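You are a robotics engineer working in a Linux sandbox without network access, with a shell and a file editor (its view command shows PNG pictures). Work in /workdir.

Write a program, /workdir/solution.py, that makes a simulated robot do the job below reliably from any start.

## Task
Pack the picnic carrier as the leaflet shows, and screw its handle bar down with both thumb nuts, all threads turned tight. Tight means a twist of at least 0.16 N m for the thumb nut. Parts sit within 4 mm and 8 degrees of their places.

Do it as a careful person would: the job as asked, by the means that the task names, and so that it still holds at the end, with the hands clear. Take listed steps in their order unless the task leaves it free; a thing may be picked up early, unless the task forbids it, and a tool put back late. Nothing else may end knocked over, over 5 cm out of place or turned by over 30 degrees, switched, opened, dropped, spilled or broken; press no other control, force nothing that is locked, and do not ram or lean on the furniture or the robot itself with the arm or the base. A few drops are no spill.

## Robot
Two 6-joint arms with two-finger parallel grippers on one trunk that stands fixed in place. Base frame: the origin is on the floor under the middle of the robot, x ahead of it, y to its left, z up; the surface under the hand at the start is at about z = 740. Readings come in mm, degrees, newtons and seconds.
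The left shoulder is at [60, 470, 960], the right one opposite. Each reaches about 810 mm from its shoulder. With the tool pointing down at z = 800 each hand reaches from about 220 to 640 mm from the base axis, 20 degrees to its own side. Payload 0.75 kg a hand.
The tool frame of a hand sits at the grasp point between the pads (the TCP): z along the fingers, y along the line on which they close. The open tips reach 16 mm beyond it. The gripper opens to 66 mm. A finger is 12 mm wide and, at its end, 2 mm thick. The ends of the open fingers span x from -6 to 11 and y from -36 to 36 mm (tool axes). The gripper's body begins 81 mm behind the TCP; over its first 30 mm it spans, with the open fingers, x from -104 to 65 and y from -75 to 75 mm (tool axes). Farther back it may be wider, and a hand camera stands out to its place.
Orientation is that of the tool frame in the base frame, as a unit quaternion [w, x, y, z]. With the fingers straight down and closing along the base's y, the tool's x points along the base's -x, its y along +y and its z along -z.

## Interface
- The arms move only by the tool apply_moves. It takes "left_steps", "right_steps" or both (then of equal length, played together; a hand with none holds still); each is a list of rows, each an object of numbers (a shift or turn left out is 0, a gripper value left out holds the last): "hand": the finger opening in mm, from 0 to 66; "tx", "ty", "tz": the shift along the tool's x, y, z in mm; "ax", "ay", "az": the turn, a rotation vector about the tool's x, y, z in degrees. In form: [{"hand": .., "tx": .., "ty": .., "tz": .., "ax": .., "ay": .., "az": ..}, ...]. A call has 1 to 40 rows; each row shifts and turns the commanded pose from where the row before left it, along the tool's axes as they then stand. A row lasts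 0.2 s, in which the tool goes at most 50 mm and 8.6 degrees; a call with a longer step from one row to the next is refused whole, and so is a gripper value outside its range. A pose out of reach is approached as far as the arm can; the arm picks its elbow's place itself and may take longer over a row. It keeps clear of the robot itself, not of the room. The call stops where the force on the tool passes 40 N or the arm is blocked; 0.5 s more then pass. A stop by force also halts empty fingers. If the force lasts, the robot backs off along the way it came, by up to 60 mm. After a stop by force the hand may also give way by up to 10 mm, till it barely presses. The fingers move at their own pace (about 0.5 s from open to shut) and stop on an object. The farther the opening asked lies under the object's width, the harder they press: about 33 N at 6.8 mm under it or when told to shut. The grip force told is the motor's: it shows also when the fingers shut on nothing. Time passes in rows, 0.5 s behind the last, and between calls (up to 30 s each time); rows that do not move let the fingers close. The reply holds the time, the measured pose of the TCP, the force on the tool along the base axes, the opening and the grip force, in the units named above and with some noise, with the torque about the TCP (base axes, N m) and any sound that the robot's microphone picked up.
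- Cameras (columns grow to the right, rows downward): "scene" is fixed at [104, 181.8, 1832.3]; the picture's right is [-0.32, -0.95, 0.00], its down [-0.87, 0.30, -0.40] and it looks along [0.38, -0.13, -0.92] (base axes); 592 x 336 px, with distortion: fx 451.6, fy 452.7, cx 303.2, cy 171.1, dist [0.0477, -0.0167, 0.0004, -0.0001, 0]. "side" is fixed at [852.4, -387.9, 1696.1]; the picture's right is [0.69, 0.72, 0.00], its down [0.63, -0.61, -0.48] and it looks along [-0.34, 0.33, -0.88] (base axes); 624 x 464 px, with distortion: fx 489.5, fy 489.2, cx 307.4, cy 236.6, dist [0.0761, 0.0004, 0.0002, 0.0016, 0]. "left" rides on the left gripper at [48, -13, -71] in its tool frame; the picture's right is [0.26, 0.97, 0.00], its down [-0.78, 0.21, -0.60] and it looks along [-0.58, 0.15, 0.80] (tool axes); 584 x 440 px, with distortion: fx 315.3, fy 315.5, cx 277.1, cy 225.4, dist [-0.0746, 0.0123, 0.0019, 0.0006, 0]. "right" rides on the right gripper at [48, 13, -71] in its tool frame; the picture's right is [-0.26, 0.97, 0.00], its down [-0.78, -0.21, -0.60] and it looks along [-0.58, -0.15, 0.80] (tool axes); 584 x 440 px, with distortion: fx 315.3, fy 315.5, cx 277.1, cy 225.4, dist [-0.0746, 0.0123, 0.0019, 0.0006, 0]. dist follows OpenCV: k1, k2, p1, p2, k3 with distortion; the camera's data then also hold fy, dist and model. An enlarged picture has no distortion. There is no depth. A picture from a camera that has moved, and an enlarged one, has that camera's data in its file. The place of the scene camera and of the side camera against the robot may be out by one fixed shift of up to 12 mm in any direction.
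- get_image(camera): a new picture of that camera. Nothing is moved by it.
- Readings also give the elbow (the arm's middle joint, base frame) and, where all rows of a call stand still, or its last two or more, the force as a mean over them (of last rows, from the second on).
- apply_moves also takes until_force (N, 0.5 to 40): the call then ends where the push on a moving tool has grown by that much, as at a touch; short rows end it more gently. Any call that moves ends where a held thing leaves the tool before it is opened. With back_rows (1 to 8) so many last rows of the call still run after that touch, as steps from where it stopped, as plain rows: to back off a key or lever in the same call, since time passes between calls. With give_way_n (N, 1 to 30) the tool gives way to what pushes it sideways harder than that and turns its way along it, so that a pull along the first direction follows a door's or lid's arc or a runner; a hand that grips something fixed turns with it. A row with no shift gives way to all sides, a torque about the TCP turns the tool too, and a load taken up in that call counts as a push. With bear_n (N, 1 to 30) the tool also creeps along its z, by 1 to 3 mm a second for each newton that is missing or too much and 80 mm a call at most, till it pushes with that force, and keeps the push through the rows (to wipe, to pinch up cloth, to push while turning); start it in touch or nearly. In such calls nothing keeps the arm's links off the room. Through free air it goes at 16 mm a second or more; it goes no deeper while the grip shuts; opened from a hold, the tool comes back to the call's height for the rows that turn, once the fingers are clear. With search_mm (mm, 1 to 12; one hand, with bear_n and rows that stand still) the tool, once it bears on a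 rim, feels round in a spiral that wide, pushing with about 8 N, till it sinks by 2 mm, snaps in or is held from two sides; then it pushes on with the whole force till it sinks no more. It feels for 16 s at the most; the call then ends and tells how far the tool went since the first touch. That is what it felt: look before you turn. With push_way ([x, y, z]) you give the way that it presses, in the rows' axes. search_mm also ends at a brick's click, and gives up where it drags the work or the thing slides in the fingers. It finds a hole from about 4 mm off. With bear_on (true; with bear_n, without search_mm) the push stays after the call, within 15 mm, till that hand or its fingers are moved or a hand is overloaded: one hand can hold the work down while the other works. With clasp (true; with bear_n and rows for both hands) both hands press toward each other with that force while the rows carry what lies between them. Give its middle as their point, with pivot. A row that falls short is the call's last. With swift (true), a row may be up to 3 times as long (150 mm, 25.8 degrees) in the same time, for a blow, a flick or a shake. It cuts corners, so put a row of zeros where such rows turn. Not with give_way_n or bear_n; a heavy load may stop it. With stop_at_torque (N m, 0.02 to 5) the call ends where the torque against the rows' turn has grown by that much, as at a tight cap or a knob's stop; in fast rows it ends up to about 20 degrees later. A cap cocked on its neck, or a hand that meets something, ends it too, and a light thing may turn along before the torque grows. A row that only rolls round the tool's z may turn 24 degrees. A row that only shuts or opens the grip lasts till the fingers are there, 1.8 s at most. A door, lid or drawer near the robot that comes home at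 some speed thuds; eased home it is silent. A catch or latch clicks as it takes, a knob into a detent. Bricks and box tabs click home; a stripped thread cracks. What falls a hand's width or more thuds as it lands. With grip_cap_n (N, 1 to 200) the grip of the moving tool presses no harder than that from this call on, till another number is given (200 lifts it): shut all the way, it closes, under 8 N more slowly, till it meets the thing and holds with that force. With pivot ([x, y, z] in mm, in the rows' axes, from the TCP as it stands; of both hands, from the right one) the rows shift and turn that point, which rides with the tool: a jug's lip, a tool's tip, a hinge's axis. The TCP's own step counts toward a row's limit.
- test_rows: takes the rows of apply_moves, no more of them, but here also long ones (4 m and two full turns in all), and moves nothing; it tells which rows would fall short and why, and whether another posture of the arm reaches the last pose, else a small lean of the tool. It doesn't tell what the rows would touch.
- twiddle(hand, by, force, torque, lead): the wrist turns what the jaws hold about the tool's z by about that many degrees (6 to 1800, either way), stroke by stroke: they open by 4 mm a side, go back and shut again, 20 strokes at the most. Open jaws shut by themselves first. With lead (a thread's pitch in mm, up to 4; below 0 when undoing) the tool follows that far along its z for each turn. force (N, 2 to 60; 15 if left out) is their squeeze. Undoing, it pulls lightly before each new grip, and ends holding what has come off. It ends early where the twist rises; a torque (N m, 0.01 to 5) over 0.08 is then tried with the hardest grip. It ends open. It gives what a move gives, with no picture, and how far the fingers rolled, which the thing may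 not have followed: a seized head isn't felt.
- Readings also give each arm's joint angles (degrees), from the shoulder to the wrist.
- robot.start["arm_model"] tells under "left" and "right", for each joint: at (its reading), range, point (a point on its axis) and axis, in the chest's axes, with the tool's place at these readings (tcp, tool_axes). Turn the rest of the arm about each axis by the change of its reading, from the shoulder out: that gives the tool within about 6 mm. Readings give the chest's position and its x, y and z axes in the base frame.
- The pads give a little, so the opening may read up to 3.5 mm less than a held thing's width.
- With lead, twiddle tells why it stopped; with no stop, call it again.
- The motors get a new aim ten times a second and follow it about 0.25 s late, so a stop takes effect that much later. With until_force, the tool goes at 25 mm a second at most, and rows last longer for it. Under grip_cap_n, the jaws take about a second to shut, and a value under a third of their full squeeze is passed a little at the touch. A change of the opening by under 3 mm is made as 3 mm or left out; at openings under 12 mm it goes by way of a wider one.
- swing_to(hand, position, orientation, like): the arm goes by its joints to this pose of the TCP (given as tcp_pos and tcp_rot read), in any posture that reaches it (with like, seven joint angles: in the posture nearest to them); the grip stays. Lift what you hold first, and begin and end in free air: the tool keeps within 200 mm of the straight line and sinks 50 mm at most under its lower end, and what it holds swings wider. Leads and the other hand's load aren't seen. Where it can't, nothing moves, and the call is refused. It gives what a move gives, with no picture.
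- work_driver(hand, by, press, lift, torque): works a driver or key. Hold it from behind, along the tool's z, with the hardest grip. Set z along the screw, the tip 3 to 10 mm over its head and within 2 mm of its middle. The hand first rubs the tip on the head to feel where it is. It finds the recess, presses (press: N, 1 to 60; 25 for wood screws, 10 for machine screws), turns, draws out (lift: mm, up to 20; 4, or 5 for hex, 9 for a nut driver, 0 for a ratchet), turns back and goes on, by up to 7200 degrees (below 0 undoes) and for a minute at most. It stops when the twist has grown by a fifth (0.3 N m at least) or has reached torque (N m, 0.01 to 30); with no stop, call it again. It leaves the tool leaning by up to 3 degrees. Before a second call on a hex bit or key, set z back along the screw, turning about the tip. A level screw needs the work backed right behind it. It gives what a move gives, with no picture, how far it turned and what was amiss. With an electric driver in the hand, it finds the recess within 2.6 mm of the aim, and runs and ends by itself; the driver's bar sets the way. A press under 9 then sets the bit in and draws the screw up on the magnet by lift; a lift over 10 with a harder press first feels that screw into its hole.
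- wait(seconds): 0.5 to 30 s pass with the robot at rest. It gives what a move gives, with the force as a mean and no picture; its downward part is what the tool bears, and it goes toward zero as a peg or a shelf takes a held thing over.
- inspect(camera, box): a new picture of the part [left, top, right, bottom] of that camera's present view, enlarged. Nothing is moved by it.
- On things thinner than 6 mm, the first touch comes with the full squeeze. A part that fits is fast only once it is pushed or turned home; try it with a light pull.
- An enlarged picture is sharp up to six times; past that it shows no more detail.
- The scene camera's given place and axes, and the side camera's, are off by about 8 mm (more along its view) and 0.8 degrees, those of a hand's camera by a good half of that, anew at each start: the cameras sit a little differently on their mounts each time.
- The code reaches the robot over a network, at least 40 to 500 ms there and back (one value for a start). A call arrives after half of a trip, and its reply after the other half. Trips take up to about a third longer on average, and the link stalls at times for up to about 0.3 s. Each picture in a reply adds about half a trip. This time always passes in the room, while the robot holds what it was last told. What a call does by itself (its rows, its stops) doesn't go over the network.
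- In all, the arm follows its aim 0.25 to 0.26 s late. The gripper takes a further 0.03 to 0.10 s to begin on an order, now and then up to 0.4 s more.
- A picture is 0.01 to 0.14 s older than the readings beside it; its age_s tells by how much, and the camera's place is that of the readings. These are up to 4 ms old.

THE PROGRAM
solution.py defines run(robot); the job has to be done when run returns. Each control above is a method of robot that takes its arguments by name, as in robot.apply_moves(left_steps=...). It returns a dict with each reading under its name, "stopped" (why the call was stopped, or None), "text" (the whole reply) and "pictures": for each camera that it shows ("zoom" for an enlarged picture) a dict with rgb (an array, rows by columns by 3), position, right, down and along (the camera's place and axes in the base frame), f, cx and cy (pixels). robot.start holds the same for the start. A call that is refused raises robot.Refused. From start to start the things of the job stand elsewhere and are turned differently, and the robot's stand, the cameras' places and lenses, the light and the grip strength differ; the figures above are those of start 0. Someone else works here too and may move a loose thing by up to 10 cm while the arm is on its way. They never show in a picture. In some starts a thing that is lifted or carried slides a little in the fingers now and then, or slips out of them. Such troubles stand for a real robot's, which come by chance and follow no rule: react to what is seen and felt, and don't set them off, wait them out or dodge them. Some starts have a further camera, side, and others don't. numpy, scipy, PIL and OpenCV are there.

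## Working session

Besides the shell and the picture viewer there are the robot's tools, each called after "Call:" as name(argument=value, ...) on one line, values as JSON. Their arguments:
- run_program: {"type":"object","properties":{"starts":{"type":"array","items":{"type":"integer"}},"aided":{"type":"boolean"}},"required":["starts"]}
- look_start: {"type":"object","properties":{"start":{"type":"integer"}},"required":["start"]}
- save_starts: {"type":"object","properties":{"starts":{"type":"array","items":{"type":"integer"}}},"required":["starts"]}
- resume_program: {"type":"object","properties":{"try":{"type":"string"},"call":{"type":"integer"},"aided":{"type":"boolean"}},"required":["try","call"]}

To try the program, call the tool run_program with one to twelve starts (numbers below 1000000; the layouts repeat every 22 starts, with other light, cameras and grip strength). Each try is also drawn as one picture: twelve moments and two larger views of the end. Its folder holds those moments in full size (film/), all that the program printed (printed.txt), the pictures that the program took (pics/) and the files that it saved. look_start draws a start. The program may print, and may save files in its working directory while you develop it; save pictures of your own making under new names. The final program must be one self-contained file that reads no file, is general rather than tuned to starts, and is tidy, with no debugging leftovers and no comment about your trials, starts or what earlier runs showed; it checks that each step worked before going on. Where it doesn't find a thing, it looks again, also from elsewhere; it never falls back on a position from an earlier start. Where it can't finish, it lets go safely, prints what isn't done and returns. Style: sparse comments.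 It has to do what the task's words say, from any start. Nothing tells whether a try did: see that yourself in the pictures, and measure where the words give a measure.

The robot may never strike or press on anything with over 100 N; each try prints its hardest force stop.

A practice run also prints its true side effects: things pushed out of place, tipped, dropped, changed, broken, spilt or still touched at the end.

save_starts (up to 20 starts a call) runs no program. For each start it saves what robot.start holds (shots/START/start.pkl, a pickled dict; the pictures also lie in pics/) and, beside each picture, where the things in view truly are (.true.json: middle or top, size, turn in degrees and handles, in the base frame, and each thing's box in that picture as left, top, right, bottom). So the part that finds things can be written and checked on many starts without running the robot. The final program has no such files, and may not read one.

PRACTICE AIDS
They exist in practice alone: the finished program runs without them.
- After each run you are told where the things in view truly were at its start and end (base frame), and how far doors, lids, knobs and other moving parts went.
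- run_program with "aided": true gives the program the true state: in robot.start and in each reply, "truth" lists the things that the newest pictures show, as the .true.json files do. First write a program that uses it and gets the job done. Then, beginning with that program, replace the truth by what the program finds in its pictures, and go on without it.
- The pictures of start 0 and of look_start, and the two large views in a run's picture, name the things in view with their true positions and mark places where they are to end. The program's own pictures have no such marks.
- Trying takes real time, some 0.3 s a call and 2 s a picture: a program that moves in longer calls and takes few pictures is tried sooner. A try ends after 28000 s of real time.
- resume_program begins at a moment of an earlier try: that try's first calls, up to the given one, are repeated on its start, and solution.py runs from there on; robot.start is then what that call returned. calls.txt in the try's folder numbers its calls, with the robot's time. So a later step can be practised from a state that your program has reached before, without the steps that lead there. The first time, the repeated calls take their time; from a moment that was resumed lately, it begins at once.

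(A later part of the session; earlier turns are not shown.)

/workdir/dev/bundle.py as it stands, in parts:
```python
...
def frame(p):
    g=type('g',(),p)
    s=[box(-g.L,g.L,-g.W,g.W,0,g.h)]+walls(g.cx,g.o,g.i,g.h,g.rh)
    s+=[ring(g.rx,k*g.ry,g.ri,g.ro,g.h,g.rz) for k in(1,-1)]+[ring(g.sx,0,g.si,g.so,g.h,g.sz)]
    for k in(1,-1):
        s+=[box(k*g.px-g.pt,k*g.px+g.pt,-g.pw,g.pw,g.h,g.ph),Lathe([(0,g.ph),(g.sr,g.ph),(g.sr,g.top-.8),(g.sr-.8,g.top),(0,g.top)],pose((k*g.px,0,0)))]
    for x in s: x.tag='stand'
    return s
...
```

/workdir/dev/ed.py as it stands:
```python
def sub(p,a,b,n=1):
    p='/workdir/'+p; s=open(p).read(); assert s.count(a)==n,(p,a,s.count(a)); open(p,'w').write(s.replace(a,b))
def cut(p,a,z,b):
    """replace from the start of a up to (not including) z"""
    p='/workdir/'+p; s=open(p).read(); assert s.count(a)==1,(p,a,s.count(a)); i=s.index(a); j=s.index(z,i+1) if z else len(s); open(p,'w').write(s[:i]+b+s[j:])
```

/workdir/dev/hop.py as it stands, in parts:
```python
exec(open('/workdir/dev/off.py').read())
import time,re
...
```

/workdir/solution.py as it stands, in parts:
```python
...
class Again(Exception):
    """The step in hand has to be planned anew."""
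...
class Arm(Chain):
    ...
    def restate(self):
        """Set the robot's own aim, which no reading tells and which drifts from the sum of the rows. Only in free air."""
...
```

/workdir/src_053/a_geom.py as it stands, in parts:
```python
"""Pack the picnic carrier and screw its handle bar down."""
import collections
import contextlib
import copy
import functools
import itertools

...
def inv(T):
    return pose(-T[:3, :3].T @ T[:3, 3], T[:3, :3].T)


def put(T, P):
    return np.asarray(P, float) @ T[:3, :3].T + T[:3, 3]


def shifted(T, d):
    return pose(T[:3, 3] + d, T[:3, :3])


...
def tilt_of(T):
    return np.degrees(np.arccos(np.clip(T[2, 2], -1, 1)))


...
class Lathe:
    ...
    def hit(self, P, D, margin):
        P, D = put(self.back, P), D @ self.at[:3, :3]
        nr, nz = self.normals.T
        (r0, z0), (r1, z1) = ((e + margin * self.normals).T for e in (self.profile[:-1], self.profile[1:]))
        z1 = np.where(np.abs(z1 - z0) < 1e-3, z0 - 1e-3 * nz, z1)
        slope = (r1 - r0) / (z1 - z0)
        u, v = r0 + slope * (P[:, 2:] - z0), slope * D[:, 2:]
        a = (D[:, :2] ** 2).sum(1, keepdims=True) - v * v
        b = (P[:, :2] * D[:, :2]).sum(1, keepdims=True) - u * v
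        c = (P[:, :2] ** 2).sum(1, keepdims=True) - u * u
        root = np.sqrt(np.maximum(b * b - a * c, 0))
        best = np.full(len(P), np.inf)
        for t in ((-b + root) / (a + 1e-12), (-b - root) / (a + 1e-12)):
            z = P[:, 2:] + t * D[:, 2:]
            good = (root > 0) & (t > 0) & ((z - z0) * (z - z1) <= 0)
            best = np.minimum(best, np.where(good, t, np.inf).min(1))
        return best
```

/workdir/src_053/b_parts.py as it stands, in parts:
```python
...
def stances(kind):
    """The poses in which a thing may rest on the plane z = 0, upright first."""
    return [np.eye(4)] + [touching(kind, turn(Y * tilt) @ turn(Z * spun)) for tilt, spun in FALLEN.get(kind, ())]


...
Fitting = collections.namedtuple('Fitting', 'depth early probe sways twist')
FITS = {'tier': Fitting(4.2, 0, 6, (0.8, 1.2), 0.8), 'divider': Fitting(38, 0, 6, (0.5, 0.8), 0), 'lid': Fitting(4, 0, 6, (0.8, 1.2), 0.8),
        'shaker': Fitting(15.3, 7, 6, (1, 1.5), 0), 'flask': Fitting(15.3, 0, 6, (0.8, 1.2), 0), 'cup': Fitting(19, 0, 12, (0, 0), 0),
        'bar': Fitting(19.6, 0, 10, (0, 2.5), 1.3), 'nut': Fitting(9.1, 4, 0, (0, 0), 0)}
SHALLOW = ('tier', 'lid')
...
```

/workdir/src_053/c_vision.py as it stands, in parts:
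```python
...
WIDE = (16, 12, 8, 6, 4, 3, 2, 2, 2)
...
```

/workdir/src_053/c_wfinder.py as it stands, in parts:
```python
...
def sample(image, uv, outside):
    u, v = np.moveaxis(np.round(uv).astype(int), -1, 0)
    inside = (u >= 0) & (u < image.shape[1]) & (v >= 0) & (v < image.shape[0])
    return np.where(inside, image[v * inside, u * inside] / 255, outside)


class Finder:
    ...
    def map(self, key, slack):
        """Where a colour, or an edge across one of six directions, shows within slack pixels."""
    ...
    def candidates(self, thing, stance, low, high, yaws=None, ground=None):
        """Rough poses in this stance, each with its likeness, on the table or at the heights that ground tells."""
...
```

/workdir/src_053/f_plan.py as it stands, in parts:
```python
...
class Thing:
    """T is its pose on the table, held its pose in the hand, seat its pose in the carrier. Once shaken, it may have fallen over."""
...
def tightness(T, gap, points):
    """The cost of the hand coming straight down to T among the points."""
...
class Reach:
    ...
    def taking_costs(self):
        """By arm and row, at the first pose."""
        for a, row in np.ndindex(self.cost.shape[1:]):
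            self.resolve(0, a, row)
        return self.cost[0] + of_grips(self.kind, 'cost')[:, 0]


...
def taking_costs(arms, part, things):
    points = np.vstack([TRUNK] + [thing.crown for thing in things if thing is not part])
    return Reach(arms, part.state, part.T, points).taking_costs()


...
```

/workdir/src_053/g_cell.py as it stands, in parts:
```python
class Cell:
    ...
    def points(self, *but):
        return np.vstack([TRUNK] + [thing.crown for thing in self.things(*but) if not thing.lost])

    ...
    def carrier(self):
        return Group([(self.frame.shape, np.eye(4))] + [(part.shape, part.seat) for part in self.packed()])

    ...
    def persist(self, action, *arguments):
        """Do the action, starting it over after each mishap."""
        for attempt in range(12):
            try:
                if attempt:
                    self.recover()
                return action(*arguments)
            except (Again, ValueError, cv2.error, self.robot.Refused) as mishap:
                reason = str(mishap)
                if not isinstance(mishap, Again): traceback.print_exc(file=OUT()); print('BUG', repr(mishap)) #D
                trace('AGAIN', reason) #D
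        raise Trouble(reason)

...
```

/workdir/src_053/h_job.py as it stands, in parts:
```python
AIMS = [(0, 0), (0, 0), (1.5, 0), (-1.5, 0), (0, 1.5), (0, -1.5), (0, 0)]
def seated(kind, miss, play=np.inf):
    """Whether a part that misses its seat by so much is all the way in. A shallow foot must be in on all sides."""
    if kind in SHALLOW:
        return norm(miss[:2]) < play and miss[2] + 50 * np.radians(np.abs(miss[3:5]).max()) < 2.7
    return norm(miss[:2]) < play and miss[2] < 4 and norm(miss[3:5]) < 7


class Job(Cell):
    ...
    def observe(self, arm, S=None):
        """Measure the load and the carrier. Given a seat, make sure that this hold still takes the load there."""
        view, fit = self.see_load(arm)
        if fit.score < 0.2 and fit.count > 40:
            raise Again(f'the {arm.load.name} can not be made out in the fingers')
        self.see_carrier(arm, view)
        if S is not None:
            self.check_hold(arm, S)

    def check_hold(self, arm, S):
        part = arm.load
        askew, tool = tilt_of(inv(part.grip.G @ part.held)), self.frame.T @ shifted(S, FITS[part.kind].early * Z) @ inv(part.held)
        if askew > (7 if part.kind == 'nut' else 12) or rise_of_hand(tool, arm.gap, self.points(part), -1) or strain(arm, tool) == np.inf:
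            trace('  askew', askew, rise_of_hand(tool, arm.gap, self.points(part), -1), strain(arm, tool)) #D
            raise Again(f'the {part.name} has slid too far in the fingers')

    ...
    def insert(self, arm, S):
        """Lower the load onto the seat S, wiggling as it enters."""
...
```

```bash
cd /workdir && cat dev/ed.py; awk 'length>130 && !/#D$/{print FILENAME":"FNR": "$0}' src/*.py
```

```text
def sub(p,a,b,n=1):
    p='/workdir/'+p; s=open(p).read(); assert s.count(a)==n,(p,a,s.count(a)); open(p,'w').write(s.replace(a,b))
def cut(p,a,z,b):
    """replace from the start of a up to (not including) z"""
    p='/workdir/'+p; s=open(p).read(); assert s.count(a)==1,(p,a,s.count(a)); i=s.index(a); j=s.index(z,i+1) if z else len(s); open(p,'w').write(s[:i]+b+s[j:])
src/b_parts.py:146:     'red': [((-0.75, 0.78, 0.03), (0.4, 0.32, 0.17)), ((-0.3, 0.3, 0.2), (0.3, 0.15, 0.12)), ((-1.7, 0.9, -0.1), (0.4, 0.3, 0.1))],
src/b_parts.py:178: FITS = {'tier': Fitting(4.2, 0, 6, (0.8, 1.2), 0.8), 'divider': Fitting(38, 0, 6, (0.5, 0.8), 0), 'lid': Fitting(4, 0, 6, (0.8, 1.2), 0.8),
src/b_parts.py:179:         'shaker': Fitting(15.3, 7, 6, (1, 1.5), 0), 'flask': Fitting(15.3, 0, 6, (0.8, 1.2), 0), 'cup': Fitting(19, 0, 12, (0, 0), 0),
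src/c_vision.py:73:         return s[k + 1] + 0.25 * (a - c) / np.minimum(a - 2 * b + c, -1e-6), np.where(merit[i, k] > 0, b * b / (b * b + contrast ** 2), 0)
src/c_wfinder.py:108:             found[cells == cell, 4] *= sum(sample(self.map(k, slack), uv[:, ways == k], 0.3).sum(1) for k in range(6)) / max(len(n), 1)
src/c_wfinder.py:130:         starts = [start for S in stances(thing.kind)[:3 if thing.shaken else 1] for start in self.candidates(thing, S, low, high, yaws)]
src/f_plan.py:21:     """T is its pose on the table, held its pose in the hand, seat its pose in the carrier. Once shaken, it may have fallen over."""
src/f_plan.py:117: RIGHTING = {'fallen flask': (44, 55, 45), 'fallen shaker': (28, 45, 30), 'fallen cup': (40.5, 13, 10), 'fallen nut': (27, 10, 7.3)}
src/f_plan.py:128:         return [[Grip(spin(2, float(a)) @ point, a + start, tilt, width, **options) for a in range(0, span, step)] for tilt in tilts]
src/f_plan.py:221:     """The first of the cheapest transfers from source to target. The thing may stop at the poses between, the last stop's first."""
src/f_plan.py:314:     return next((T for T in best if all(taking_costs(arms, part, [Thing('frame', T)]).min() < np.inf for part in hemmed)), best[0])
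src/g_cell.py:126:         """Whether the pose is new: not that of the thing's twin, not found empty before, not on the table within something else."""
src/h_job.py:70:         direct = {(part, target): relay(Reach(self.arms, kind, part.T, carrier), target).cost for part in parts for target in targets}
src/h_job.py:94:             if all(tightness(T @ grip.G, grip.opening, np.vstack([self.points(frame), put(T, others)])) < 1 for T in path[:end + 1]):
src/h_job.py:166:         if askew > (7 if part.kind == 'nut' else 12) or rise_of_hand(tool, arm.gap, self.points(part), -1) or strain(arm, tool) == np.inf:
src/h_job.py:219:             if seated(part.kind, miss - np.r_[early * Z, 0, 0, 0]) or (attempt == len(AIMS) - 1 and part.kind in SHALLOW and miss[2] < 6):
src/h_job.py:241:                 fits = {x: Fit(sights, bar.T @ pose((x, 0, 0)), np.array([3, 3, 1, 1, 1, 1]), None, WIDE) for x in range(-56, 57, 4)}
```

```bash
cd /workdir && cat > /tmp/e1.py <<'E'
import sys; sys.path.insert(0,'/workdir/dev')
from ed import *
sub('src/a_geom.py','"""Pack the picnic carrier and screw its handle bar down."""','''"""Pack the picnic carrier and screw its handle bar down.

The things are found by fitting their shapes to the pictures, and the arms are calibrated on the carrier's frame.
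The frame is set where both hands reach it. Each part is measured in the fingers, lowered into its seat and looked at.
After a mishap the hands are emptied, whatever is lost is found and stood up, and the step begins again.
"""''')
sub('src/b_parts.py',"((-0.3, 0.3, 0.2), (0.3, 0.15, 0.12)), ((-1.7","((-0.3, 0.3, 0.2), (0.3, 0.15, 0.12)),\n            ((-1.7")
cut('src/b_parts.py',"FITS = {","SHALLOW","""FITS = {'tier': Fitting(4.2, 0, 6, (0.8, 1.2), 0.8), 'divider': Fitting(38, 0, 6, (0.5, 0.8), 0),
        'lid': Fitting(4, 0, 6, (0.8, 1.2), 0.8), 'shaker': Fitting(15.3, 7, 6, (1, 1.5), 0),
        'flask': Fitting(15.3, 0, 6, (0.8, 1.2), 0), 'cup': Fitting(19, 0, 12, (0, 0), 0),
        'bar': Fitting(19.6, 0, 10, (0, 2.5), 1.3), 'nut': Fitting(9.1, 4, 0, (0, 0), 0)}
""")
sub('src/c_vision.py',"        return s[k + 1] + 0.25 * (a - c) / np.minimum(a - 2 * b + c, -1e-6), np.where(merit[i, k] > 0, b * b / (b * b + contrast ** 2), 0)",
"        strength = np.where(merit[i, k] > 0, b * b / (b * b + contrast ** 2), 0)\n        return s[k + 1] + 0.25 * (a - c) / np.minimum(a - 2 * b + c, -1e-6), strength")
sub('src/c_wfinder.py',"            found[cells == cell, 4] *= sum(sample(self.map(k, slack), uv[:, ways == k], 0.3).sum(1) for k in range(6)) / max(len(n), 1)",
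"            edges = sum(sample(self.map(k, slack), uv[:, ways == k], 0.3).sum(1) for k in range(6))\n            found[cells == cell, 4] *= edges / max(len(n), 1)")
sub('src/c_wfinder.py',"        starts = [start for S in stances(thing.kind)[:3 if thing.shaken else 1] for start in self.candidates(thing, S, low, high, yaws)]",
"        starts = [start for S in stances(thing.kind)[:3 if thing.shaken else 1]\n                  for start in self.candidates(thing, S, low, high, yaws)]")
sub('src/f_plan.py',"T is its pose on the table, held its pose in the hand, seat its pose in the carrier. Once shaken, it may have fallen over.","T is its pose in the room, held that in the hand, seat that in the carrier. Once shaken, it may have fallen over.")
sub('src/f_plan.py',"'fallen shaker': (28, 45, 30), 'fallen cup'","'fallen shaker': (28, 45, 30),\n            'fallen cup'")
sub('src/f_plan.py',"for a in range(0, span, step)] for tilt in tilts]","for a in range(0, span, step)]\n                for tilt in tilts]")
sub('src/f_plan.py',"The first of the cheapest transfers from source to target. The thing may stop at the poses between, the last stop's first.","The first transfer of the cheapest chain from source to target. betweens: where the thing may stop, last stop first.")
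sub('src/f_plan.py',"    return next((T for T in best if all(taking_costs(arms, part, [Thing('frame', T)]).min() < np.inf for part in hemmed)), best[0])",
"    freeing = (T for T in best if all(taking_costs(arms, part, [Thing('frame', T)]).min() < np.inf for part in hemmed))\n    return next(freeing, best[0])")
sub('src/g_cell.py',"Whether the pose is new: not that of the thing's twin, not found empty before, not on the table within something else.","Whether the pose is new: not that of the thing's twin, not found empty before, not within something else.")
sub('src/h_job.py',"target).cost for part in parts for target in targets}","target).cost\n                  for part in parts for target in targets}")
sub('src/h_job.py',"""            if all(tightness(T @ grip.G, grip.opening, np.vstack([self.points(frame), put(T, others)])) < 1 for T in path[:end + 1]):""",
"""            if all(tightness(T @ grip.G, grip.opening, np.vstack([self.points(frame), put(T, others)])) < 1
                   for T in path[:end + 1]):""")
sub('src/h_job.py',"""        askew, tool = tilt_of(inv(part.grip.G @ part.held)), self.frame.T @ shifted(S, FITS[part.kind].early * Z) @ inv(part.held)
        if askew > (7 if part.kind == 'nut' else 12) or rise_of_hand""","""        askew = tilt_of(inv(part.grip.G @ part.held)) > (7 if part.kind == 'nut' else 12)
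        tool = self.frame.T @ shifted(S, FITS[part.kind].early * Z) @ inv(part.held)
        if askew or rise_of_hand""")
sub('src/h_job.py',"""            if seated(part.kind, miss - np.r_[early * Z, 0, 0, 0]) or (attempt == len(AIMS) - 1 and part.kind in SHALLOW and miss[2] < 6):""",
"""            likely = attempt == len(AIMS) - 1 and part.kind in SHALLOW and miss[2] < 6
            if likely or seated(part.kind, miss - np.r_[early * Z, 0, 0, 0]):""")
sub('src/h_job.py',"""np.array([3, 3, 1, 1, 1, 1]), None, WIDE) for x in range(-56, 57, 4)}""","""np.array([3, 3, 1, 1, 1, 1]), None, WIDE)
                        for x in range(-56, 57, 4)}""")
sub('src/h_job.py',"""            self.check_hold(arm, S)
        raise Again(f'the {part.name} does not go in')""","""            self.check_hold(arm, S)
            arm.restate()
        raise Again(f'the {part.name} does not go in')""")
sub('src/a_geom.py',"        nr, nz = self.normals.T\n","        nz = self.normals[:, 1]\n")
sub('src/g_cell.py',"""                reason = str(mishap)
""","""                reason = str(mishap)
                print(f'Starting the step over: {reason}.')
""")
E
python3 /tmp/e1.py && ./build.sh && awk 'length>130{print FILENAME": "FNR": "length}' solution.py; grep -n "def finish" -B5 -A8 solution.py; grep -n "\.bias\|restate" solution.py
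```

```text
2232-    def work(self):
2233-        self.prepare()
2234-        self.place_frame()
2235-        self.finish()
2236-
2237:    def finish(self):
2238-        for _ in range(30):
2239-            self.persist(self.proceed)
2240-            if not self.undone():
2241-                return self.persist(self.park_both)
2242-        raise Trouble('the parts do not stay in their places')
2243-
2244-
2245-def run(robot):
747:        self.base, self.zero, self.bias, self.lean = np.eye(4), np.zeros(6), np.zeros(6), np.zeros(6)
798:        return self.fk(q - self.sag(q) + self.bias + self.lean * self.SLACK)
800:    def restate(self):
814:            if self.restate():
865:            self.bias = np.clip(self.bias + 0.5 * np.clip(path[-1] - self.q, -0.7, 0.7), -0.8, 0.8)
1389:        arm.restate()
2056:            arm.restate()
```

Call:
run_program(starts=[20,21,120,121,122,123,124,125,126,127,128,129])

```text
start 20: the program ran to its end; ended at 924 s after 542 calls; force stops 0; side effects: none; picture: runs/054_start20/film.png
truly, at the start (base frame, mm): carrier frame middle [477.0, 70.0, 836.0], turned -90.0 degrees; green tier middle [683.0, 326.0, 763.0], turned -131.0 degrees; white tier middle [447.0, 483.0, 763.0], turned 43.0 degrees; pink tier middle [515.0, 307.0, 763.0], turned 89.0 degrees; cross divider middle [332.0, -197.0, 755.0], turned 135.0 degrees; tier lid middle [363.0, 305.0, 754.0], turned -15.0 degrees; sake flask middle [608.0, 138.0, 798.0], turned 143.0 degrees; sake cup middle [623.0, -5.0, 754.0], turned -8.0 degrees; sake flask middle [472.0, -292.0, 798.0], turned -5.0 degrees; sake cup middle [370.0, -368.0, 754.0], turned 127.0 degrees; spice shaker middle [519.0, -369.0, 780.0], turned -176.0 degrees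; handle bar middle [619.0, -181.0, 765.0], turned 105.0 degrees; thumb nut middle [482.0, -114.0, 748.0], turned -173.0 degrees; thumb nut middle [435.0, -205.0, 748.0], turned -31.0 degrees
truly, at the end (base frame, mm): carrier frame middle [350.0, 2.0, 836.0], turned -89.0 degrees; green tier middle [349.0, 49.0, 778.0], turned -89.0 degrees; white tier middle [349.0, 49.0, 820.0], turned 1.0 degrees; pink tier middle [350.0, 48.0, 862.0], turned 1.0 degrees; cross divider middle [349.0, 49.0, 778.0], turned 91.0 degrees; tier lid middle [349.0, 48.0, 895.0], turned -89.0 degrees; sake flask middle [318.0, -45.0, 812.0], turned 83.0 degrees; sake cup middle [623.0, -5.0, 754.0], turned -8.0 degrees; sake flask middle [383.0, -43.0, 812.0], turned 175.0 degrees; sake cup middle [383.0, -44.0, 864.0], turned -67.0 degrees; spice shaker middle [350.0, -88.0, 794.0], turned 90.0 degrees; handle bar middle [523.0, -285.0, 765.0], turned -149.0 degrees; thumb nut middle [490.0, -135.0, 748.0], turned -173.0 degrees; thumb nut middle [309.0, 194.0, 748.0], turned 102.0 degrees
Starting the step over: no grip takes the cup where it seems to be.
Gave up: no grip takes the cup where it is. Not done: cup, bar, nut, nut.

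start 21: the program ran to its end; ended at 1420 s after 878 calls; force stops 0; side effects: none; picture: runs/054_start21/film.png
truly, at the start (base frame, mm): carrier frame middle [477.0, 70.0, 836.0], turned -90.0 degrees; green tier middle [573.0, 510.0, 763.0], turned -171.0 degrees; white tier middle [349.0, 496.0, 763.0], turned 147.0 degrees; pink tier middle [571.0, 333.0, 763.0], turned -71.0 degrees; cross divider middle [372.0, -134.0, 755.0], turned -93.0 degrees; tier lid middle [344.0, 305.0, 754.0], turned -105.0 degrees; sake flask middle [609.0, 51.0, 798.0], turned -49.0 degrees; sake cup middle [274.0, -115.0, 754.0], turned 136.0 degrees; sake flask middle [335.0, -18.0, 798.0], turned -31.0 degrees; sake cup middle [440.0, -285.0, 754.0], turned -164.0 degrees; spice shaker middle [738.0, -190.0, 780.0], turned 116.0 degrees; handle bar middle [659.0, -379.0, 765.0], turned -13.0 degrees; thumb nut middle [485.0, -378.0, 748.0], turned -166.0 degrees; thumb nut middle [616.0, -102.0, 748.0], turned -92.0 degrees
truly, at the end (base frame, mm): carrier frame middle [334.0, 63.0, 836.0], turned -90.0 degrees; green tier middle [335.0, 110.0, 778.0], turned 180.0 degrees; white tier middle [335.0, 110.0, 820.0], turned -180.0 degrees; pink tier middle [336.0, 110.0, 862.0], turned -90.0 degrees; cross divider middle [334.0, 110.0, 778.0], turned -90.0 degrees; tier lid middle [335.0, 109.0, 895.0], turned 0.0 degrees; sake flask middle [366.0, 16.0, 812.0], turned 137.0 degrees; sake cup middle [366.0, 15.0, 864.0], turned 150.0 degrees; sake flask middle [301.0, 17.0, 812.0], turned 178.0 degrees; sake cup middle [301.0, 17.0, 864.0], turned -89.0 degrees; spice shaker middle [333.0, -28.0, 794.0], turned -145.0 degrees; handle bar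 middle [334.0, 63.0, 938.0], turned 90.0 degrees; thumb nut middle [334.0, -56.0, 931.0], turned -79.0 degrees; thumb nut middle [335.0, 182.0, 931.0], turned 176.0 degrees
The carrier is packed and both nuts are tight.

start 120: the program ran to its end; ended at 1767 s after 926 calls; force stops 0; side effects: none; picture: runs/054_start120/film.png
truly, at the start (base frame, mm): carrier frame middle [431.0, 75.0, 836.0], turned 151.0 degrees; green tier middle [642.0, 473.0, 763.0], turned 104.0 degrees; white tier middle [390.0, 535.0, 763.0], turned -99.0 degrees; pink tier middle [614.0, 319.0, 763.0], turned -72.0 degrees; cross divider middle [516.0, -206.0, 755.0], turned 3.0 degrees; tier lid middle [383.0, 288.0, 754.0], turned -115.0 degrees; sake flask middle [427.0, -415.0, 798.0], turned 8.0 degrees; sake cup middle [397.0, -105.0, 754.0], turned 99.0 degrees; sake flask middle [292.0, -283.0, 798.0], turned -172.0 degrees; sake cup middle [637.0, 160.0, 754.0], turned -125.0 degrees; spice shaker middle [618.0, -106.0, 780.0], turned -149.0 degrees; handle bar middle [477.0, -350.0, 765.0], turned 0.0 degrees; thumb nut middle [616.0, -241.0, 748.0], turned 143.0 degrees; thumb nut middle [321.0, -213.0, 748.0], turned 111.0 degrees
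truly, at the end (base frame, mm): carrier frame middle [357.0, -3.0, 836.0], turned -75.0 degrees; green tier middle [345.0, 43.0, 778.0], turned -165.0 degrees; white tier middle [345.0, 43.0, 820.0], turned -165.0 degrees; pink tier middle [344.0, 44.0, 862.0], turned -75.0 degrees; cross divider middle [346.0, 42.0, 778.0], turned -75.0 degrees; tier lid middle [344.0, 44.0, 895.0], turned -165.0 degrees; sake flask middle [337.0, -56.0, 812.0], turned 158.0 degrees; sake cup middle [338.0, -56.0, 864.0], turned 162.0 degrees; sake flask middle [401.0, -40.0, 812.0], turned 143.0 degrees; sake cup middle [401.0, -41.0, 864.0], turned 175.0 degrees; spice shaker middle [380.0, -91.0, 794.0], turned 121.0 degrees; handle bar middle [357.0, -1.0, 938.0], turned 104.0 degrees; thumb nut middle [327.0, 113.0, 931.0], turned 4.0 degrees; thumb nut middle [387.0, -118.0, 931.0], turned -172.0 degrees
Starting the step over: the green tier does not sit right.
Starting the step over: the green tier is no longer under the hand.
Starting the step over: the green tier stands elsewhere.
The carrier is packed and both nuts are tight.

start 121: the program ran to its end; ended at 1381 s after 853 calls; force stops 0; side effects: none; picture: runs/054_start121/film.png
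truly, at the start (base frame, mm): carrier frame middle [478.0, 9.0, 836.0], turned -92.0 degrees; green tier middle [635.0, 430.0, 763.0], turned 167.0 degrees; white tier middle [464.0, 518.0, 763.0], turned -1.0 degrees; pink tier middle [567.0, 269.0, 763.0], turned -97.0 degrees; cross divider middle [329.0, -73.0, 755.0], turned -10.0 degrees; tier lid middle [363.0, 319.0, 754.0], turned 144.0 degrees; sake flask middle [542.0, -252.0, 798.0], turned -93.0 degrees; sake cup middle [363.0, 106.0, 754.0], turned 4.0 degrees; sake flask middle [649.0, -250.0, 798.0], turned -67.0 degrees; sake cup middle [698.0, -429.0, 754.0], turned -118.0 degrees; spice shaker middle [614.0, -122.0, 780.0], turned 71.0 degrees; handle bar middle [443.0, -356.0, 765.0], turned -22.0 degrees; thumb nut middle [368.0, -171.0, 748.0], turned 162.0 degrees; thumb nut middle [301.0, -234.0, 748.0], turned -177.0 degrees; leaflet middle [764.0, 109.0, 873.0], turned -89.0 degrees
truly, at the end (base frame, mm): carrier frame middle [342.0, 20.0, 836.0], turned -90.0 degrees; green tier middle [342.0, 67.0, 778.0], turned -90.0 degrees; white tier middle [342.0, 67.0, 820.0], turned -90.0 degrees; pink tier middle [341.0, 68.0, 862.0], turned 1.0 degrees; cross divider middle [341.0, 67.0, 778.0], turned -180.0 degrees; tier lid middle [341.0, 68.0, 895.0], turned 90.0 degrees; sake flask middle [376.0, -26.0, 812.0], turned 73.0 degrees; sake cup middle [309.0, -27.0, 864.0], turned -28.0 degrees; sake flask middle [309.0, -27.0, 812.0], turned 68.0 degrees; sake cup middle [375.0, -26.0, 864.0], turned -12.0 degrees; spice shaker middle [342.0, -71.0, 794.0], turned -35.0 degrees; handle bar middle [342.0, 19.0, 938.0], turned 90.0 degrees; thumb nut middle [341.0, 139.0, 931.0],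 turned -7.0 degrees; thumb nut middle [343.0, -99.0, 931.0], turned -33.0 degrees
The carrier is packed and both nuts are tight.

start 122: the program ran to its end; ended at 1634 s after 877 calls; force stops 0; side effects: none; picture: runs/054_start122/film.png
truly, at the start (base frame, mm): carrier frame middle [428.0, 207.0, 836.0], turned 2.0 degrees; green tier middle [587.0, 584.0, 763.0], turned 6.0 degrees; white tier middle [374.0, 567.0, 763.0], turned -79.0 degrees; pink tier middle [586.0, 402.0, 763.0], turned -73.0 degrees; cross divider middle [416.0, -99.0, 755.0], turned -106.0 degrees; tier lid middle [388.0, 386.0, 754.0], turned 3.0 degrees; sake flask middle [576.0, -115.0, 798.0], turned -127.0 degrees; sake cup middle [414.0, 15.0, 754.0], turned 151.0 degrees; sake flask middle [296.0, -156.0, 798.0], turned -44.0 degrees; sake cup middle [578.0, -11.0, 754.0], turned 0.0 degrees; spice shaker middle [464.0, 77.0, 780.0], turned -78.0 degrees; handle bar middle [497.0, -313.0, 765.0], turned -175.0 degrees; thumb nut middle [380.0, -241.0, 748.0], turned 6.0 degrees; thumb nut middle [458.0, -219.0, 748.0], turned 77.0 degrees
truly, at the end (base frame, mm): carrier frame middle [339.0, 57.0, 836.0], turned -90.0 degrees; green tier middle [340.0, 104.0, 778.0], turned 0.0 degrees; white tier middle [339.0, 103.0, 820.0], turned 179.0 degrees; pink tier middle [339.0, 103.0, 862.0], turned 179.0 degrees; cross divider middle [339.0, 104.0, 778.0], turned 0.0 degrees; tier lid middle [339.0, 103.0, 895.0], turned -91.0 degrees; sake flask middle [371.0, 9.0, 812.0], turned -51.0 degrees; sake cup middle [372.0, 7.0, 864.0], turned -162.0 degrees; sake flask middle [305.0, 9.0, 812.0], turned -133.0 degrees; sake cup middle [305.0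, 10.0, 864.0], turned 19.0 degrees; spice shaker middle [339.0, -34.0, 794.0], turned -47.0 degrees; handle bar middle [339.0, 57.0, 938.0], turned -90.0 degrees; thumb nut middle [338.0, -62.0, 931.0], turned -18.0 degrees; thumb nut middle [340.0, 176.0, 931.0], turned 70.0 degrees
The carrier is packed and both nuts are tight.

start 123: the program ran to its end; ended at 1895 s after 1039 calls; force stops 0; side effects: none; picture: runs/054_start123/film.png
truly, at the start (base frame, mm): carrier frame middle [424.0, 6.0, 836.0], turned 175.0 degrees; green tier middle [629.0, 323.0, 763.0], turned 20.0 degrees; white tier middle [368.0, 376.0, 763.0], turned -53.0 degrees; pink tier middle [586.0, 170.0, 763.0], turned -90.0 degrees; cross divider middle [513.0, -167.0, 755.0], turned 57.0 degrees; tier lid middle [363.0, 205.0, 754.0], turned -126.0 degrees; sake flask middle [638.0, -140.0, 798.0], turned 40.0 degrees; sake cup middle [379.0, -167.0, 754.0], turned 140.0 degrees; sake flask middle [288.0, -214.0, 798.0], turned -35.0 degrees; sake cup middle [669.0, -364.0, 754.0], turned 41.0 degrees; spice shaker middle [349.0, -356.0, 780.0], turned -8.0 degrees; handle bar middle [481.0, -440.0, 765.0], turned 52.0 degrees; thumb nut middle [293.0, -108.0, 748.0], turned -50.0 degrees; thumb nut middle [395.0, -286.0, 748.0], turned -146.0 degrees
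truly, at the end (base frame, mm): carrier frame middle [402.0, 31.0, 836.0], turned -138.0 degrees; green tier middle [436.0, 63.0, 778.0], turned 132.0 degrees; white tier middle [436.0, 63.0, 820.0], turned -48.0 degrees; pink tier middle [436.0, 63.0, 862.0], turned -138.0 degrees; cross divider middle [436.0, 62.0, 778.0], turned 42.0 degrees; tier lid middle [436.0, 64.0, 895.0], turned 42.0 degrees; sake flask middle [345.0, 24.0, 812.0], turned -68.0 degrees; sake cup middle [391.0, -25.0, 864.0], turned -168.0 degrees; sake flask middle [390.0, -25.0, 812.0], turned 36.0 degrees; sake cup middle [344.0, 25.0, 864.0], turned 41.0 degrees; spice shaker middle [335.0, -30.0, 794.0], turned 138.0 degrees; handle bar middle [402.0, 30.0, 938.0], turned 42.0 degrees; thumb nut middle [315.0, -49.0, 931.0], turned 38.0 degrees; thumb nut middle [490.0, 112.0, 931.0], turned 171.0 degrees
Starting the step over: the nut slipped from the hand.
Starting the step over: the carrier is not where it was.
The carrier is packed and both nuts are tight.

start 124: the program ran to its end; ended at 1492 s after 942 calls; force stops 0; side effects: none; picture: runs/054_start124/film.png
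truly, at the start (base frame, mm): carrier frame middle [488.0, -7.0, 836.0], turned -96.0 degrees; green tier middle [600.0, 402.0, 763.0], turned -63.0 degrees; white tier middle [399.0, 403.0, 763.0], turned 53.0 degrees; pink tier middle [512.0, 232.0, 763.0], turned 142.0 degrees; cross divider middle [318.0, -301.0, 755.0], turned -162.0 degrees; tier lid middle [359.0, 230.0, 754.0], turned 88.0 degrees; sake flask middle [362.0, 29.0, 798.0], turned -21.0 degrees; sake cup middle [516.0, -242.0, 754.0], turned 169.0 degrees; sake flask middle [452.0, -347.0, 798.0], turned 115.0 degrees; sake cup middle [644.0, -122.0, 754.0], turned -157.0 degrees; spice shaker middle [575.0, -373.0, 780.0], turned 172.0 degrees; handle bar middle [474.0, -443.0, 765.0], turned -2.0 degrees; thumb nut middle [659.0, -254.0, 748.0], turned -10.0 degrees; thumb nut middle [292.0, -58.0, 748.0], turned 156.0 degrees
truly, at the end (base frame, mm): carrier frame middle [392.0, -43.0, 836.0], turned -75.0 degrees; green tier middle [381.0, 2.0, 778.0], turned -75.0 degrees; white tier middle [381.0, 2.0, 820.0], turned -75.0 degrees; pink tier middle [380.0, 1.0, 862.0], turned 105.0 degrees; tier lid middle [380.0, 1.0, 895.0], turned 15.0 degrees; sake flask middle [373.0, -97.0, 812.0], turned 132.0 degrees; sake cup middle [436.0, -82.0, 864.0], turned 158.0 degrees; sake flask middle [436.0, -81.0, 812.0], turned 114.0 degrees; sake cup middle [373.0, -97.0, 864.0], turned 67.0 degrees; spice shaker middle [416.0, -132.0, 794.0], turned 98.0 degrees; handle bar middle [393.0, -43.0, 938.0], turned 105.0 degrees; thumb nut middle [362.0, 72.0, 931.0], turned 82.0 degrees; thumb nut middle [423.0, -158.0, 931.0], turned -145.0 degrees
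The carrier is packed and both nuts are tight.

start 125: the program ran to its end; ended at 363 s after 184 calls; force stops 0; side effects: none; picture: runs/054_start125/film.png
truly, at the start (base frame, mm): carrier frame middle [352.0, 39.0, 836.0], turned -90.0 degrees; green tier middle [623.0, 435.0, 763.0], turned 158.0 degrees; white tier middle [370.0, 450.0, 763.0], turned -79.0 degrees; pink tier middle [469.0, 261.0, 763.0], turned -106.0 degrees; cross divider middle [367.0, -155.0, 755.0], turned -90.0 degrees; tier lid middle [319.0, 268.0, 754.0], turned -90.0 degrees; sake flask middle [504.0, -82.0, 798.0], turned 88.0 degrees; sake cup middle [510.0, -199.0, 754.0], turned 10.0 degrees; sake flask middle [597.0, 139.0, 798.0], turned 125.0 degrees; sake cup middle [376.0, -267.0, 754.0], turned -105.0 degrees; spice shaker middle [481.0, 118.0, 780.0], turned 58.0 degrees; handle bar middle [409.0, -443.0, 765.0], turned 47.0 degrees; thumb nut middle [742.0, -277.0, 748.0], turned 45.0 degrees; thumb nut middle [622.0, -386.0, 748.0], turned -4.0 degrees
truly, at the end (base frame, mm): carrier frame middle [352.0, 39.0, 836.0], turned -90.0 degrees; green tier middle [623.0, 435.0, 763.0], turned 158.0 degrees; white tier middle [370.0, 450.0, 763.0], turned -79.0 degrees; pink tier middle [469.0, 261.0, 763.0], turned -106.0 degrees; cross divider middle [367.0, -155.0, 755.0], turned -90.0 degrees; tier lid middle [319.0, 268.0, 754.0], turned -90.0 degrees; sake flask middle [504.0, -82.0, 798.0], turned 88.0 degrees; sake cup middle [510.0, -199.0, 754.0], turned 10.0 degrees; sake flask middle [597.0, 139.0, 798.0], turned 125.0 degrees; sake cup middle [376.0, -267.0, 754.0], turned -105.0 degrees; spice shaker middle [481.0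, 118.0, 780.0], turned 58.0 degrees; handle bar middle [409.0, -443.0, 765.0], turned 47.0 degrees; thumb nut middle [761.0, -275.0, 748.0], turned 48.0 degrees; thumb nut middle [622.0, -386.0, 748.0], turned -4.0 degrees
Starting the step over: the nut stands elsewhere.
Starting the step over: the nut is not in the fingers.
Starting the step over: the nut is not in the fingers.
Starting the step over: the nut is not in the fingers.
Starting the step over: the nut is not in the fingers.
Starting the step over: the nut is not in the fingers.
Starting the step over: the nut is not in the fingers.
Starting the step over: the nut is not in the fingers.
Starting the step over: the nut is not in the fingers.
Starting the step over: the nut is not in the fingers.
Starting the step over: the nut is not in the fingers.
Starting the step over: the nut is not in the fingers.
Gave up: the nut is not in the fingers. Not done: green tier, divider, white tier, pink tier, lid, shaker, flask, flask, cup, cup, bar, nut, nut.

start 126: the program ran to its end; ended at 1884 s after 969 calls; force stops 0; side effects: none; picture: runs/054_start126/film.png
truly, at the start (base frame, mm): carrier frame middle [453.0, -17.0, 836.0], turned -89.0 degrees; green tier middle [647.0, 424.0, 763.0], turned -166.0 degrees; white tier middle [452.0, 439.0, 763.0], turned -8.0 degrees; pink tier middle [571.0, 234.0, 763.0], turned -172.0 degrees; cross divider middle [370.0, -318.0, 755.0], turned -84.0 degrees; tier lid middle [278.0, 206.0, 754.0], turned -96.0 degrees; sake flask middle [568.0, 104.0, 798.0], turned 161.0 degrees; sake cup middle [303.0, -200.0, 754.0], turned 85.0 degrees; sake flask middle [341.0, -123.0, 798.0], turned -13.0 degrees; sake cup middle [549.0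, -296.0, 754.0], turned -138.0 degrees; spice shaker middle [500.0, -227.0, 780.0], turned 8.0 degrees; handle bar middle [506.0, -487.0, 765.0], turned 110.0 degrees; thumb nut middle [571.0, -78.0, 748.0], turned -151.0 degrees; thumb nut middle [302.0, -58.0, 748.0], turned 135.0 degrees
truly, at the end (base frame, mm): carrier frame middle [344.0, -6.0, 836.0], turned -76.0 degrees; green tier middle [333.0, 40.0, 778.0], turned -76.0 degrees; white tier middle [334.0, 40.0, 820.0], turned -77.0 degrees; pink tier middle [334.0, 39.0, 862.0], turned -167.0 degrees; cross divider middle [333.0, 40.0, 778.0], turned -166.0 degrees; tier lid middle [333.0, 39.0, 895.0], turned -167.0 degrees; sake flask middle [388.0, -45.0, 812.0], turned 129.0 degrees; sake cup middle [388.0, -44.0, 864.0], turned -169.0 degrees; sake flask middle [324.0, -59.0, 812.0], turned -44.0 degrees; sake cup middle [324.0, -59.0, 864.0], turned -84.0 degrees; spice shaker middle [366.0, -94.0, 794.0], turned -83.0 degrees; handle bar middle [344.0, -7.0, 938.0], turned -76.0 degrees; thumb nut middle [316.0, 110.0, 931.0], turned -146.0 degrees; thumb nut middle [372.0, -121.0, 931.0], turned 165.0 degrees
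Starting the step over: the flask slipped from the hand.
Starting the step over: the green tier stands elsewhere.
Starting the step over: the white tier slipped from the hand.
Starting the step over: the cup slipped from the hand.
The carrier is packed and both nuts are tight.

start 127: the program ran to its end; ended at 1596 s after 826 calls; force stops 0; side effects: none; picture: runs/054_start127/film.png
truly, at the start (base frame, mm): carrier frame middle [469.0, 36.0, 836.0], turned -93.0 degrees; green tier middle [579.0, 516.0, 763.0], turned -155.0 degrees; white tier middle [397.0, 502.0, 763.0], turned -68.0 degrees; pink tier middle [563.0, 282.0, 763.0], turned 27.0 degrees; cross divider middle [316.0, 105.0, 755.0], turned 158.0 degrees; tier lid middle [378.0, 254.0, 754.0], turned 92.0 degrees; sake flask middle [680.0, -253.0, 798.0], turned 91.0 degrees; sake cup middle [296.0, -350.0, 754.0], turned 27.0 degrees; sake flask middle [522.0, -212.0, 798.0], turned -168.0 degrees; sake cup middle [329.0, -272.0, 754.0], turned -37.0 degrees; spice shaker middle [595.0, -189.0, 780.0], turned -90.0 degrees; handle bar middle [607.0, -458.0, 765.0], turned -163.0 degrees; thumb nut middle [386.0, -163.0, 748.0], turned 121.0 degrees; thumb nut middle [330.0, -113.0, 748.0], turned -27.0 degrees
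truly, at the end (base frame, mm): carrier frame middle [342.0, 2.0, 836.0], turned -90.0 degrees; green tier middle [342.0, 50.0, 778.0], turned 180.0 degrees; white tier middle [342.0, 49.0, 820.0], turned 180.0 degrees; pink tier middle [343.0, 49.0, 862.0], turned 0.0 degrees; cross divider middle [342.0, 49.0, 778.0], turned 180.0 degrees; tier lid middle [343.0, 49.0, 895.0], turned 180.0 degrees; sake flask middle [375.0, -45.0, 812.0], turned -72.0 degrees; sake cup middle [375.0, -44.0, 864.0], turned 101.0 degrees; sake flask middle [309.0, -45.0, 812.0], turned 162.0 degrees; sake cup middle [308.0, -45.0, 864.0], turned -65.0 degrees; spice shaker middle [342.0, -89.0, 794.0], turned 165.0 degrees; handle bar middle [342.0, 1.0, 938.0], turned -90.0 degrees; thumb nut middle [342.0, 121.0, 931.0], turned -16.0 degrees; thumb nut middle [341.0, -117.0, 931.0], turned -72.0 degrees
The carrier is packed and both nuts are tight.

start 128: the program ran to its end; ended at 1485 s after 923 calls; force stops 0; side effects: none; picture: runs/054_start128/film.png
truly, at the start (base frame, mm): carrier frame middle [440.0, 19.0, 836.0], turned 0.0 degrees; green tier middle [710.0, 406.0, 763.0], turned -113.0 degrees; white tier middle [493.0, 476.0, 763.0], turned 91.0 degrees; pink tier middle [579.0, 210.0, 763.0], turned 115.0 degrees; cross divider middle [320.0, -211.0, 755.0], turned 107.0 degrees; tier lid middle [351.0, 276.0, 754.0], turned -60.0 degrees; sake flask middle [643.0, 81.0, 798.0], turned -142.0 degrees; sake cup middle [495.0, -104.0, 754.0], turned -64.0 degrees; sake flask middle [487.0, -200.0, 798.0], turned -160.0 degrees; sake cup middle [628.0, -90.0, 754.0], turned -44.0 degrees; spice shaker middle [631.0, -279.0,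 780.0], turned -107.0 degrees; handle bar middle [461.0, -372.0, 765.0], turned -14.0 degrees; thumb nut middle [280.0, -84.0, 748.0], turned 77.0 degrees; thumb nut middle [413.0, -100.0, 748.0], turned 81.0 degrees
truly, at the end (base frame, mm): carrier frame middle [333.0, -20.0, 836.0], turned 90.0 degrees; green tier middle [333.0, -67.0, 778.0], turned 180.0 degrees; white tier middle [333.0, -68.0, 820.0], turned 0.0 degrees; pink tier middle [334.0, -68.0, 862.0], turned 0.0 degrees; cross divider middle [332.0, -67.0, 778.0], turned -91.0 degrees; tier lid middle [334.0, -67.0, 895.0], turned 0.0 degrees; sake flask middle [368.0, 27.0, 812.0], turned -37.0 degrees; sake cup middle [366.0, 27.0, 864.0], turned -22.0 degrees; sake flask middle [301.0, 26.0, 812.0], turned -39.0 degrees; sake cup middle [300.0, 26.0, 864.0], turned -179.0 degrees; spice shaker middle [334.0, 70.0, 794.0], turned -47.0 degrees; handle bar middle [332.0, -21.0, 938.0], turned 89.0 degrees; thumb nut middle [333.0, -139.0, 931.0], turned 117.0 degrees; thumb nut middle [334.0, 99.0, 931.0], turned 40.0 degrees
The carrier is packed and both nuts are tight.

start 129: the program ran to its end; ended at 1399 s after 829 calls; force stops 0; side effects: none; picture: runs/054_start129/film.png
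truly, at the start (base frame, mm): carrier frame middle [490.0, -32.0, 836.0], turned -87.0 degrees; green tier middle [689.0, 368.0, 763.0], turned -21.0 degrees; white tier middle [440.0, 441.0, 763.0], turned 16.0 degrees; pink tier middle [490.0, 209.0, 763.0], turned -90.0 degrees; cross divider middle [386.0, -302.0, 755.0], turned -107.0 degrees; tier lid middle [304.0, 121.0, 754.0], turned -173.0 degrees; sake flask middle [338.0, -106.0, 798.0], turned 105.0 degrees; sake cup middle [300.0, -3.0, 754.0], turned 155.0 degrees; sake flask middle [631.0, -332.0, 798.0], turned 88.0 degrees; sake cup middle [533.0, -232.0, 754.0], turned 127.0 degrees; spice shaker middle [378.0, -469.0, 780.0], turned -166.0 degrees; handle bar middle [593.0, -496.0, 765.0], turned -4.0 degrees; thumb nut middle [648.0, -128.0, 748.0], turned 12.0 degrees; thumb nut middle [655.0, -426.0, 748.0], turned -134.0 degrees
truly, at the end (base frame, mm): carrier frame middle [397.0, -106.0, 836.0], turned -32.0 degrees; green tier middle [357.0, -81.0, 778.0], turned -122.0 degrees; white tier middle [358.0, -81.0, 820.0], turned 148.0 degrees; pink tier middle [358.0, -81.0, 862.0], turned 148.0 degrees; cross divider middle [357.0, -81.0, 778.0], turned 148.0 degrees; tier lid middle [357.0, -81.0, 895.0], turned 148.0 degrees; sake flask middle [454.0, -103.0, 812.0], turned -63.0 degrees; sake cup middle [420.0, -158.0, 864.0], turned 165.0 degrees; sake flask middle [420.0, -158.0, 812.0], turned -5.0 degrees; sake cup middle [454.0, -102.0, 864.0], turned 93.0 degrees; spice shaker middle [474.0, -153.0, 794.0], turned 131.0 degrees; handle bar middle [398.0, -105.0, 938.0], turned 149.0 degrees; thumb nut middle [296.0, -43.0, 931.0], turned -161.0 degrees; thumb nut middle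 [498.0, -168.0, 931.0], turned 72.0 degrees
The carrier is packed and both nuts are tight.
```

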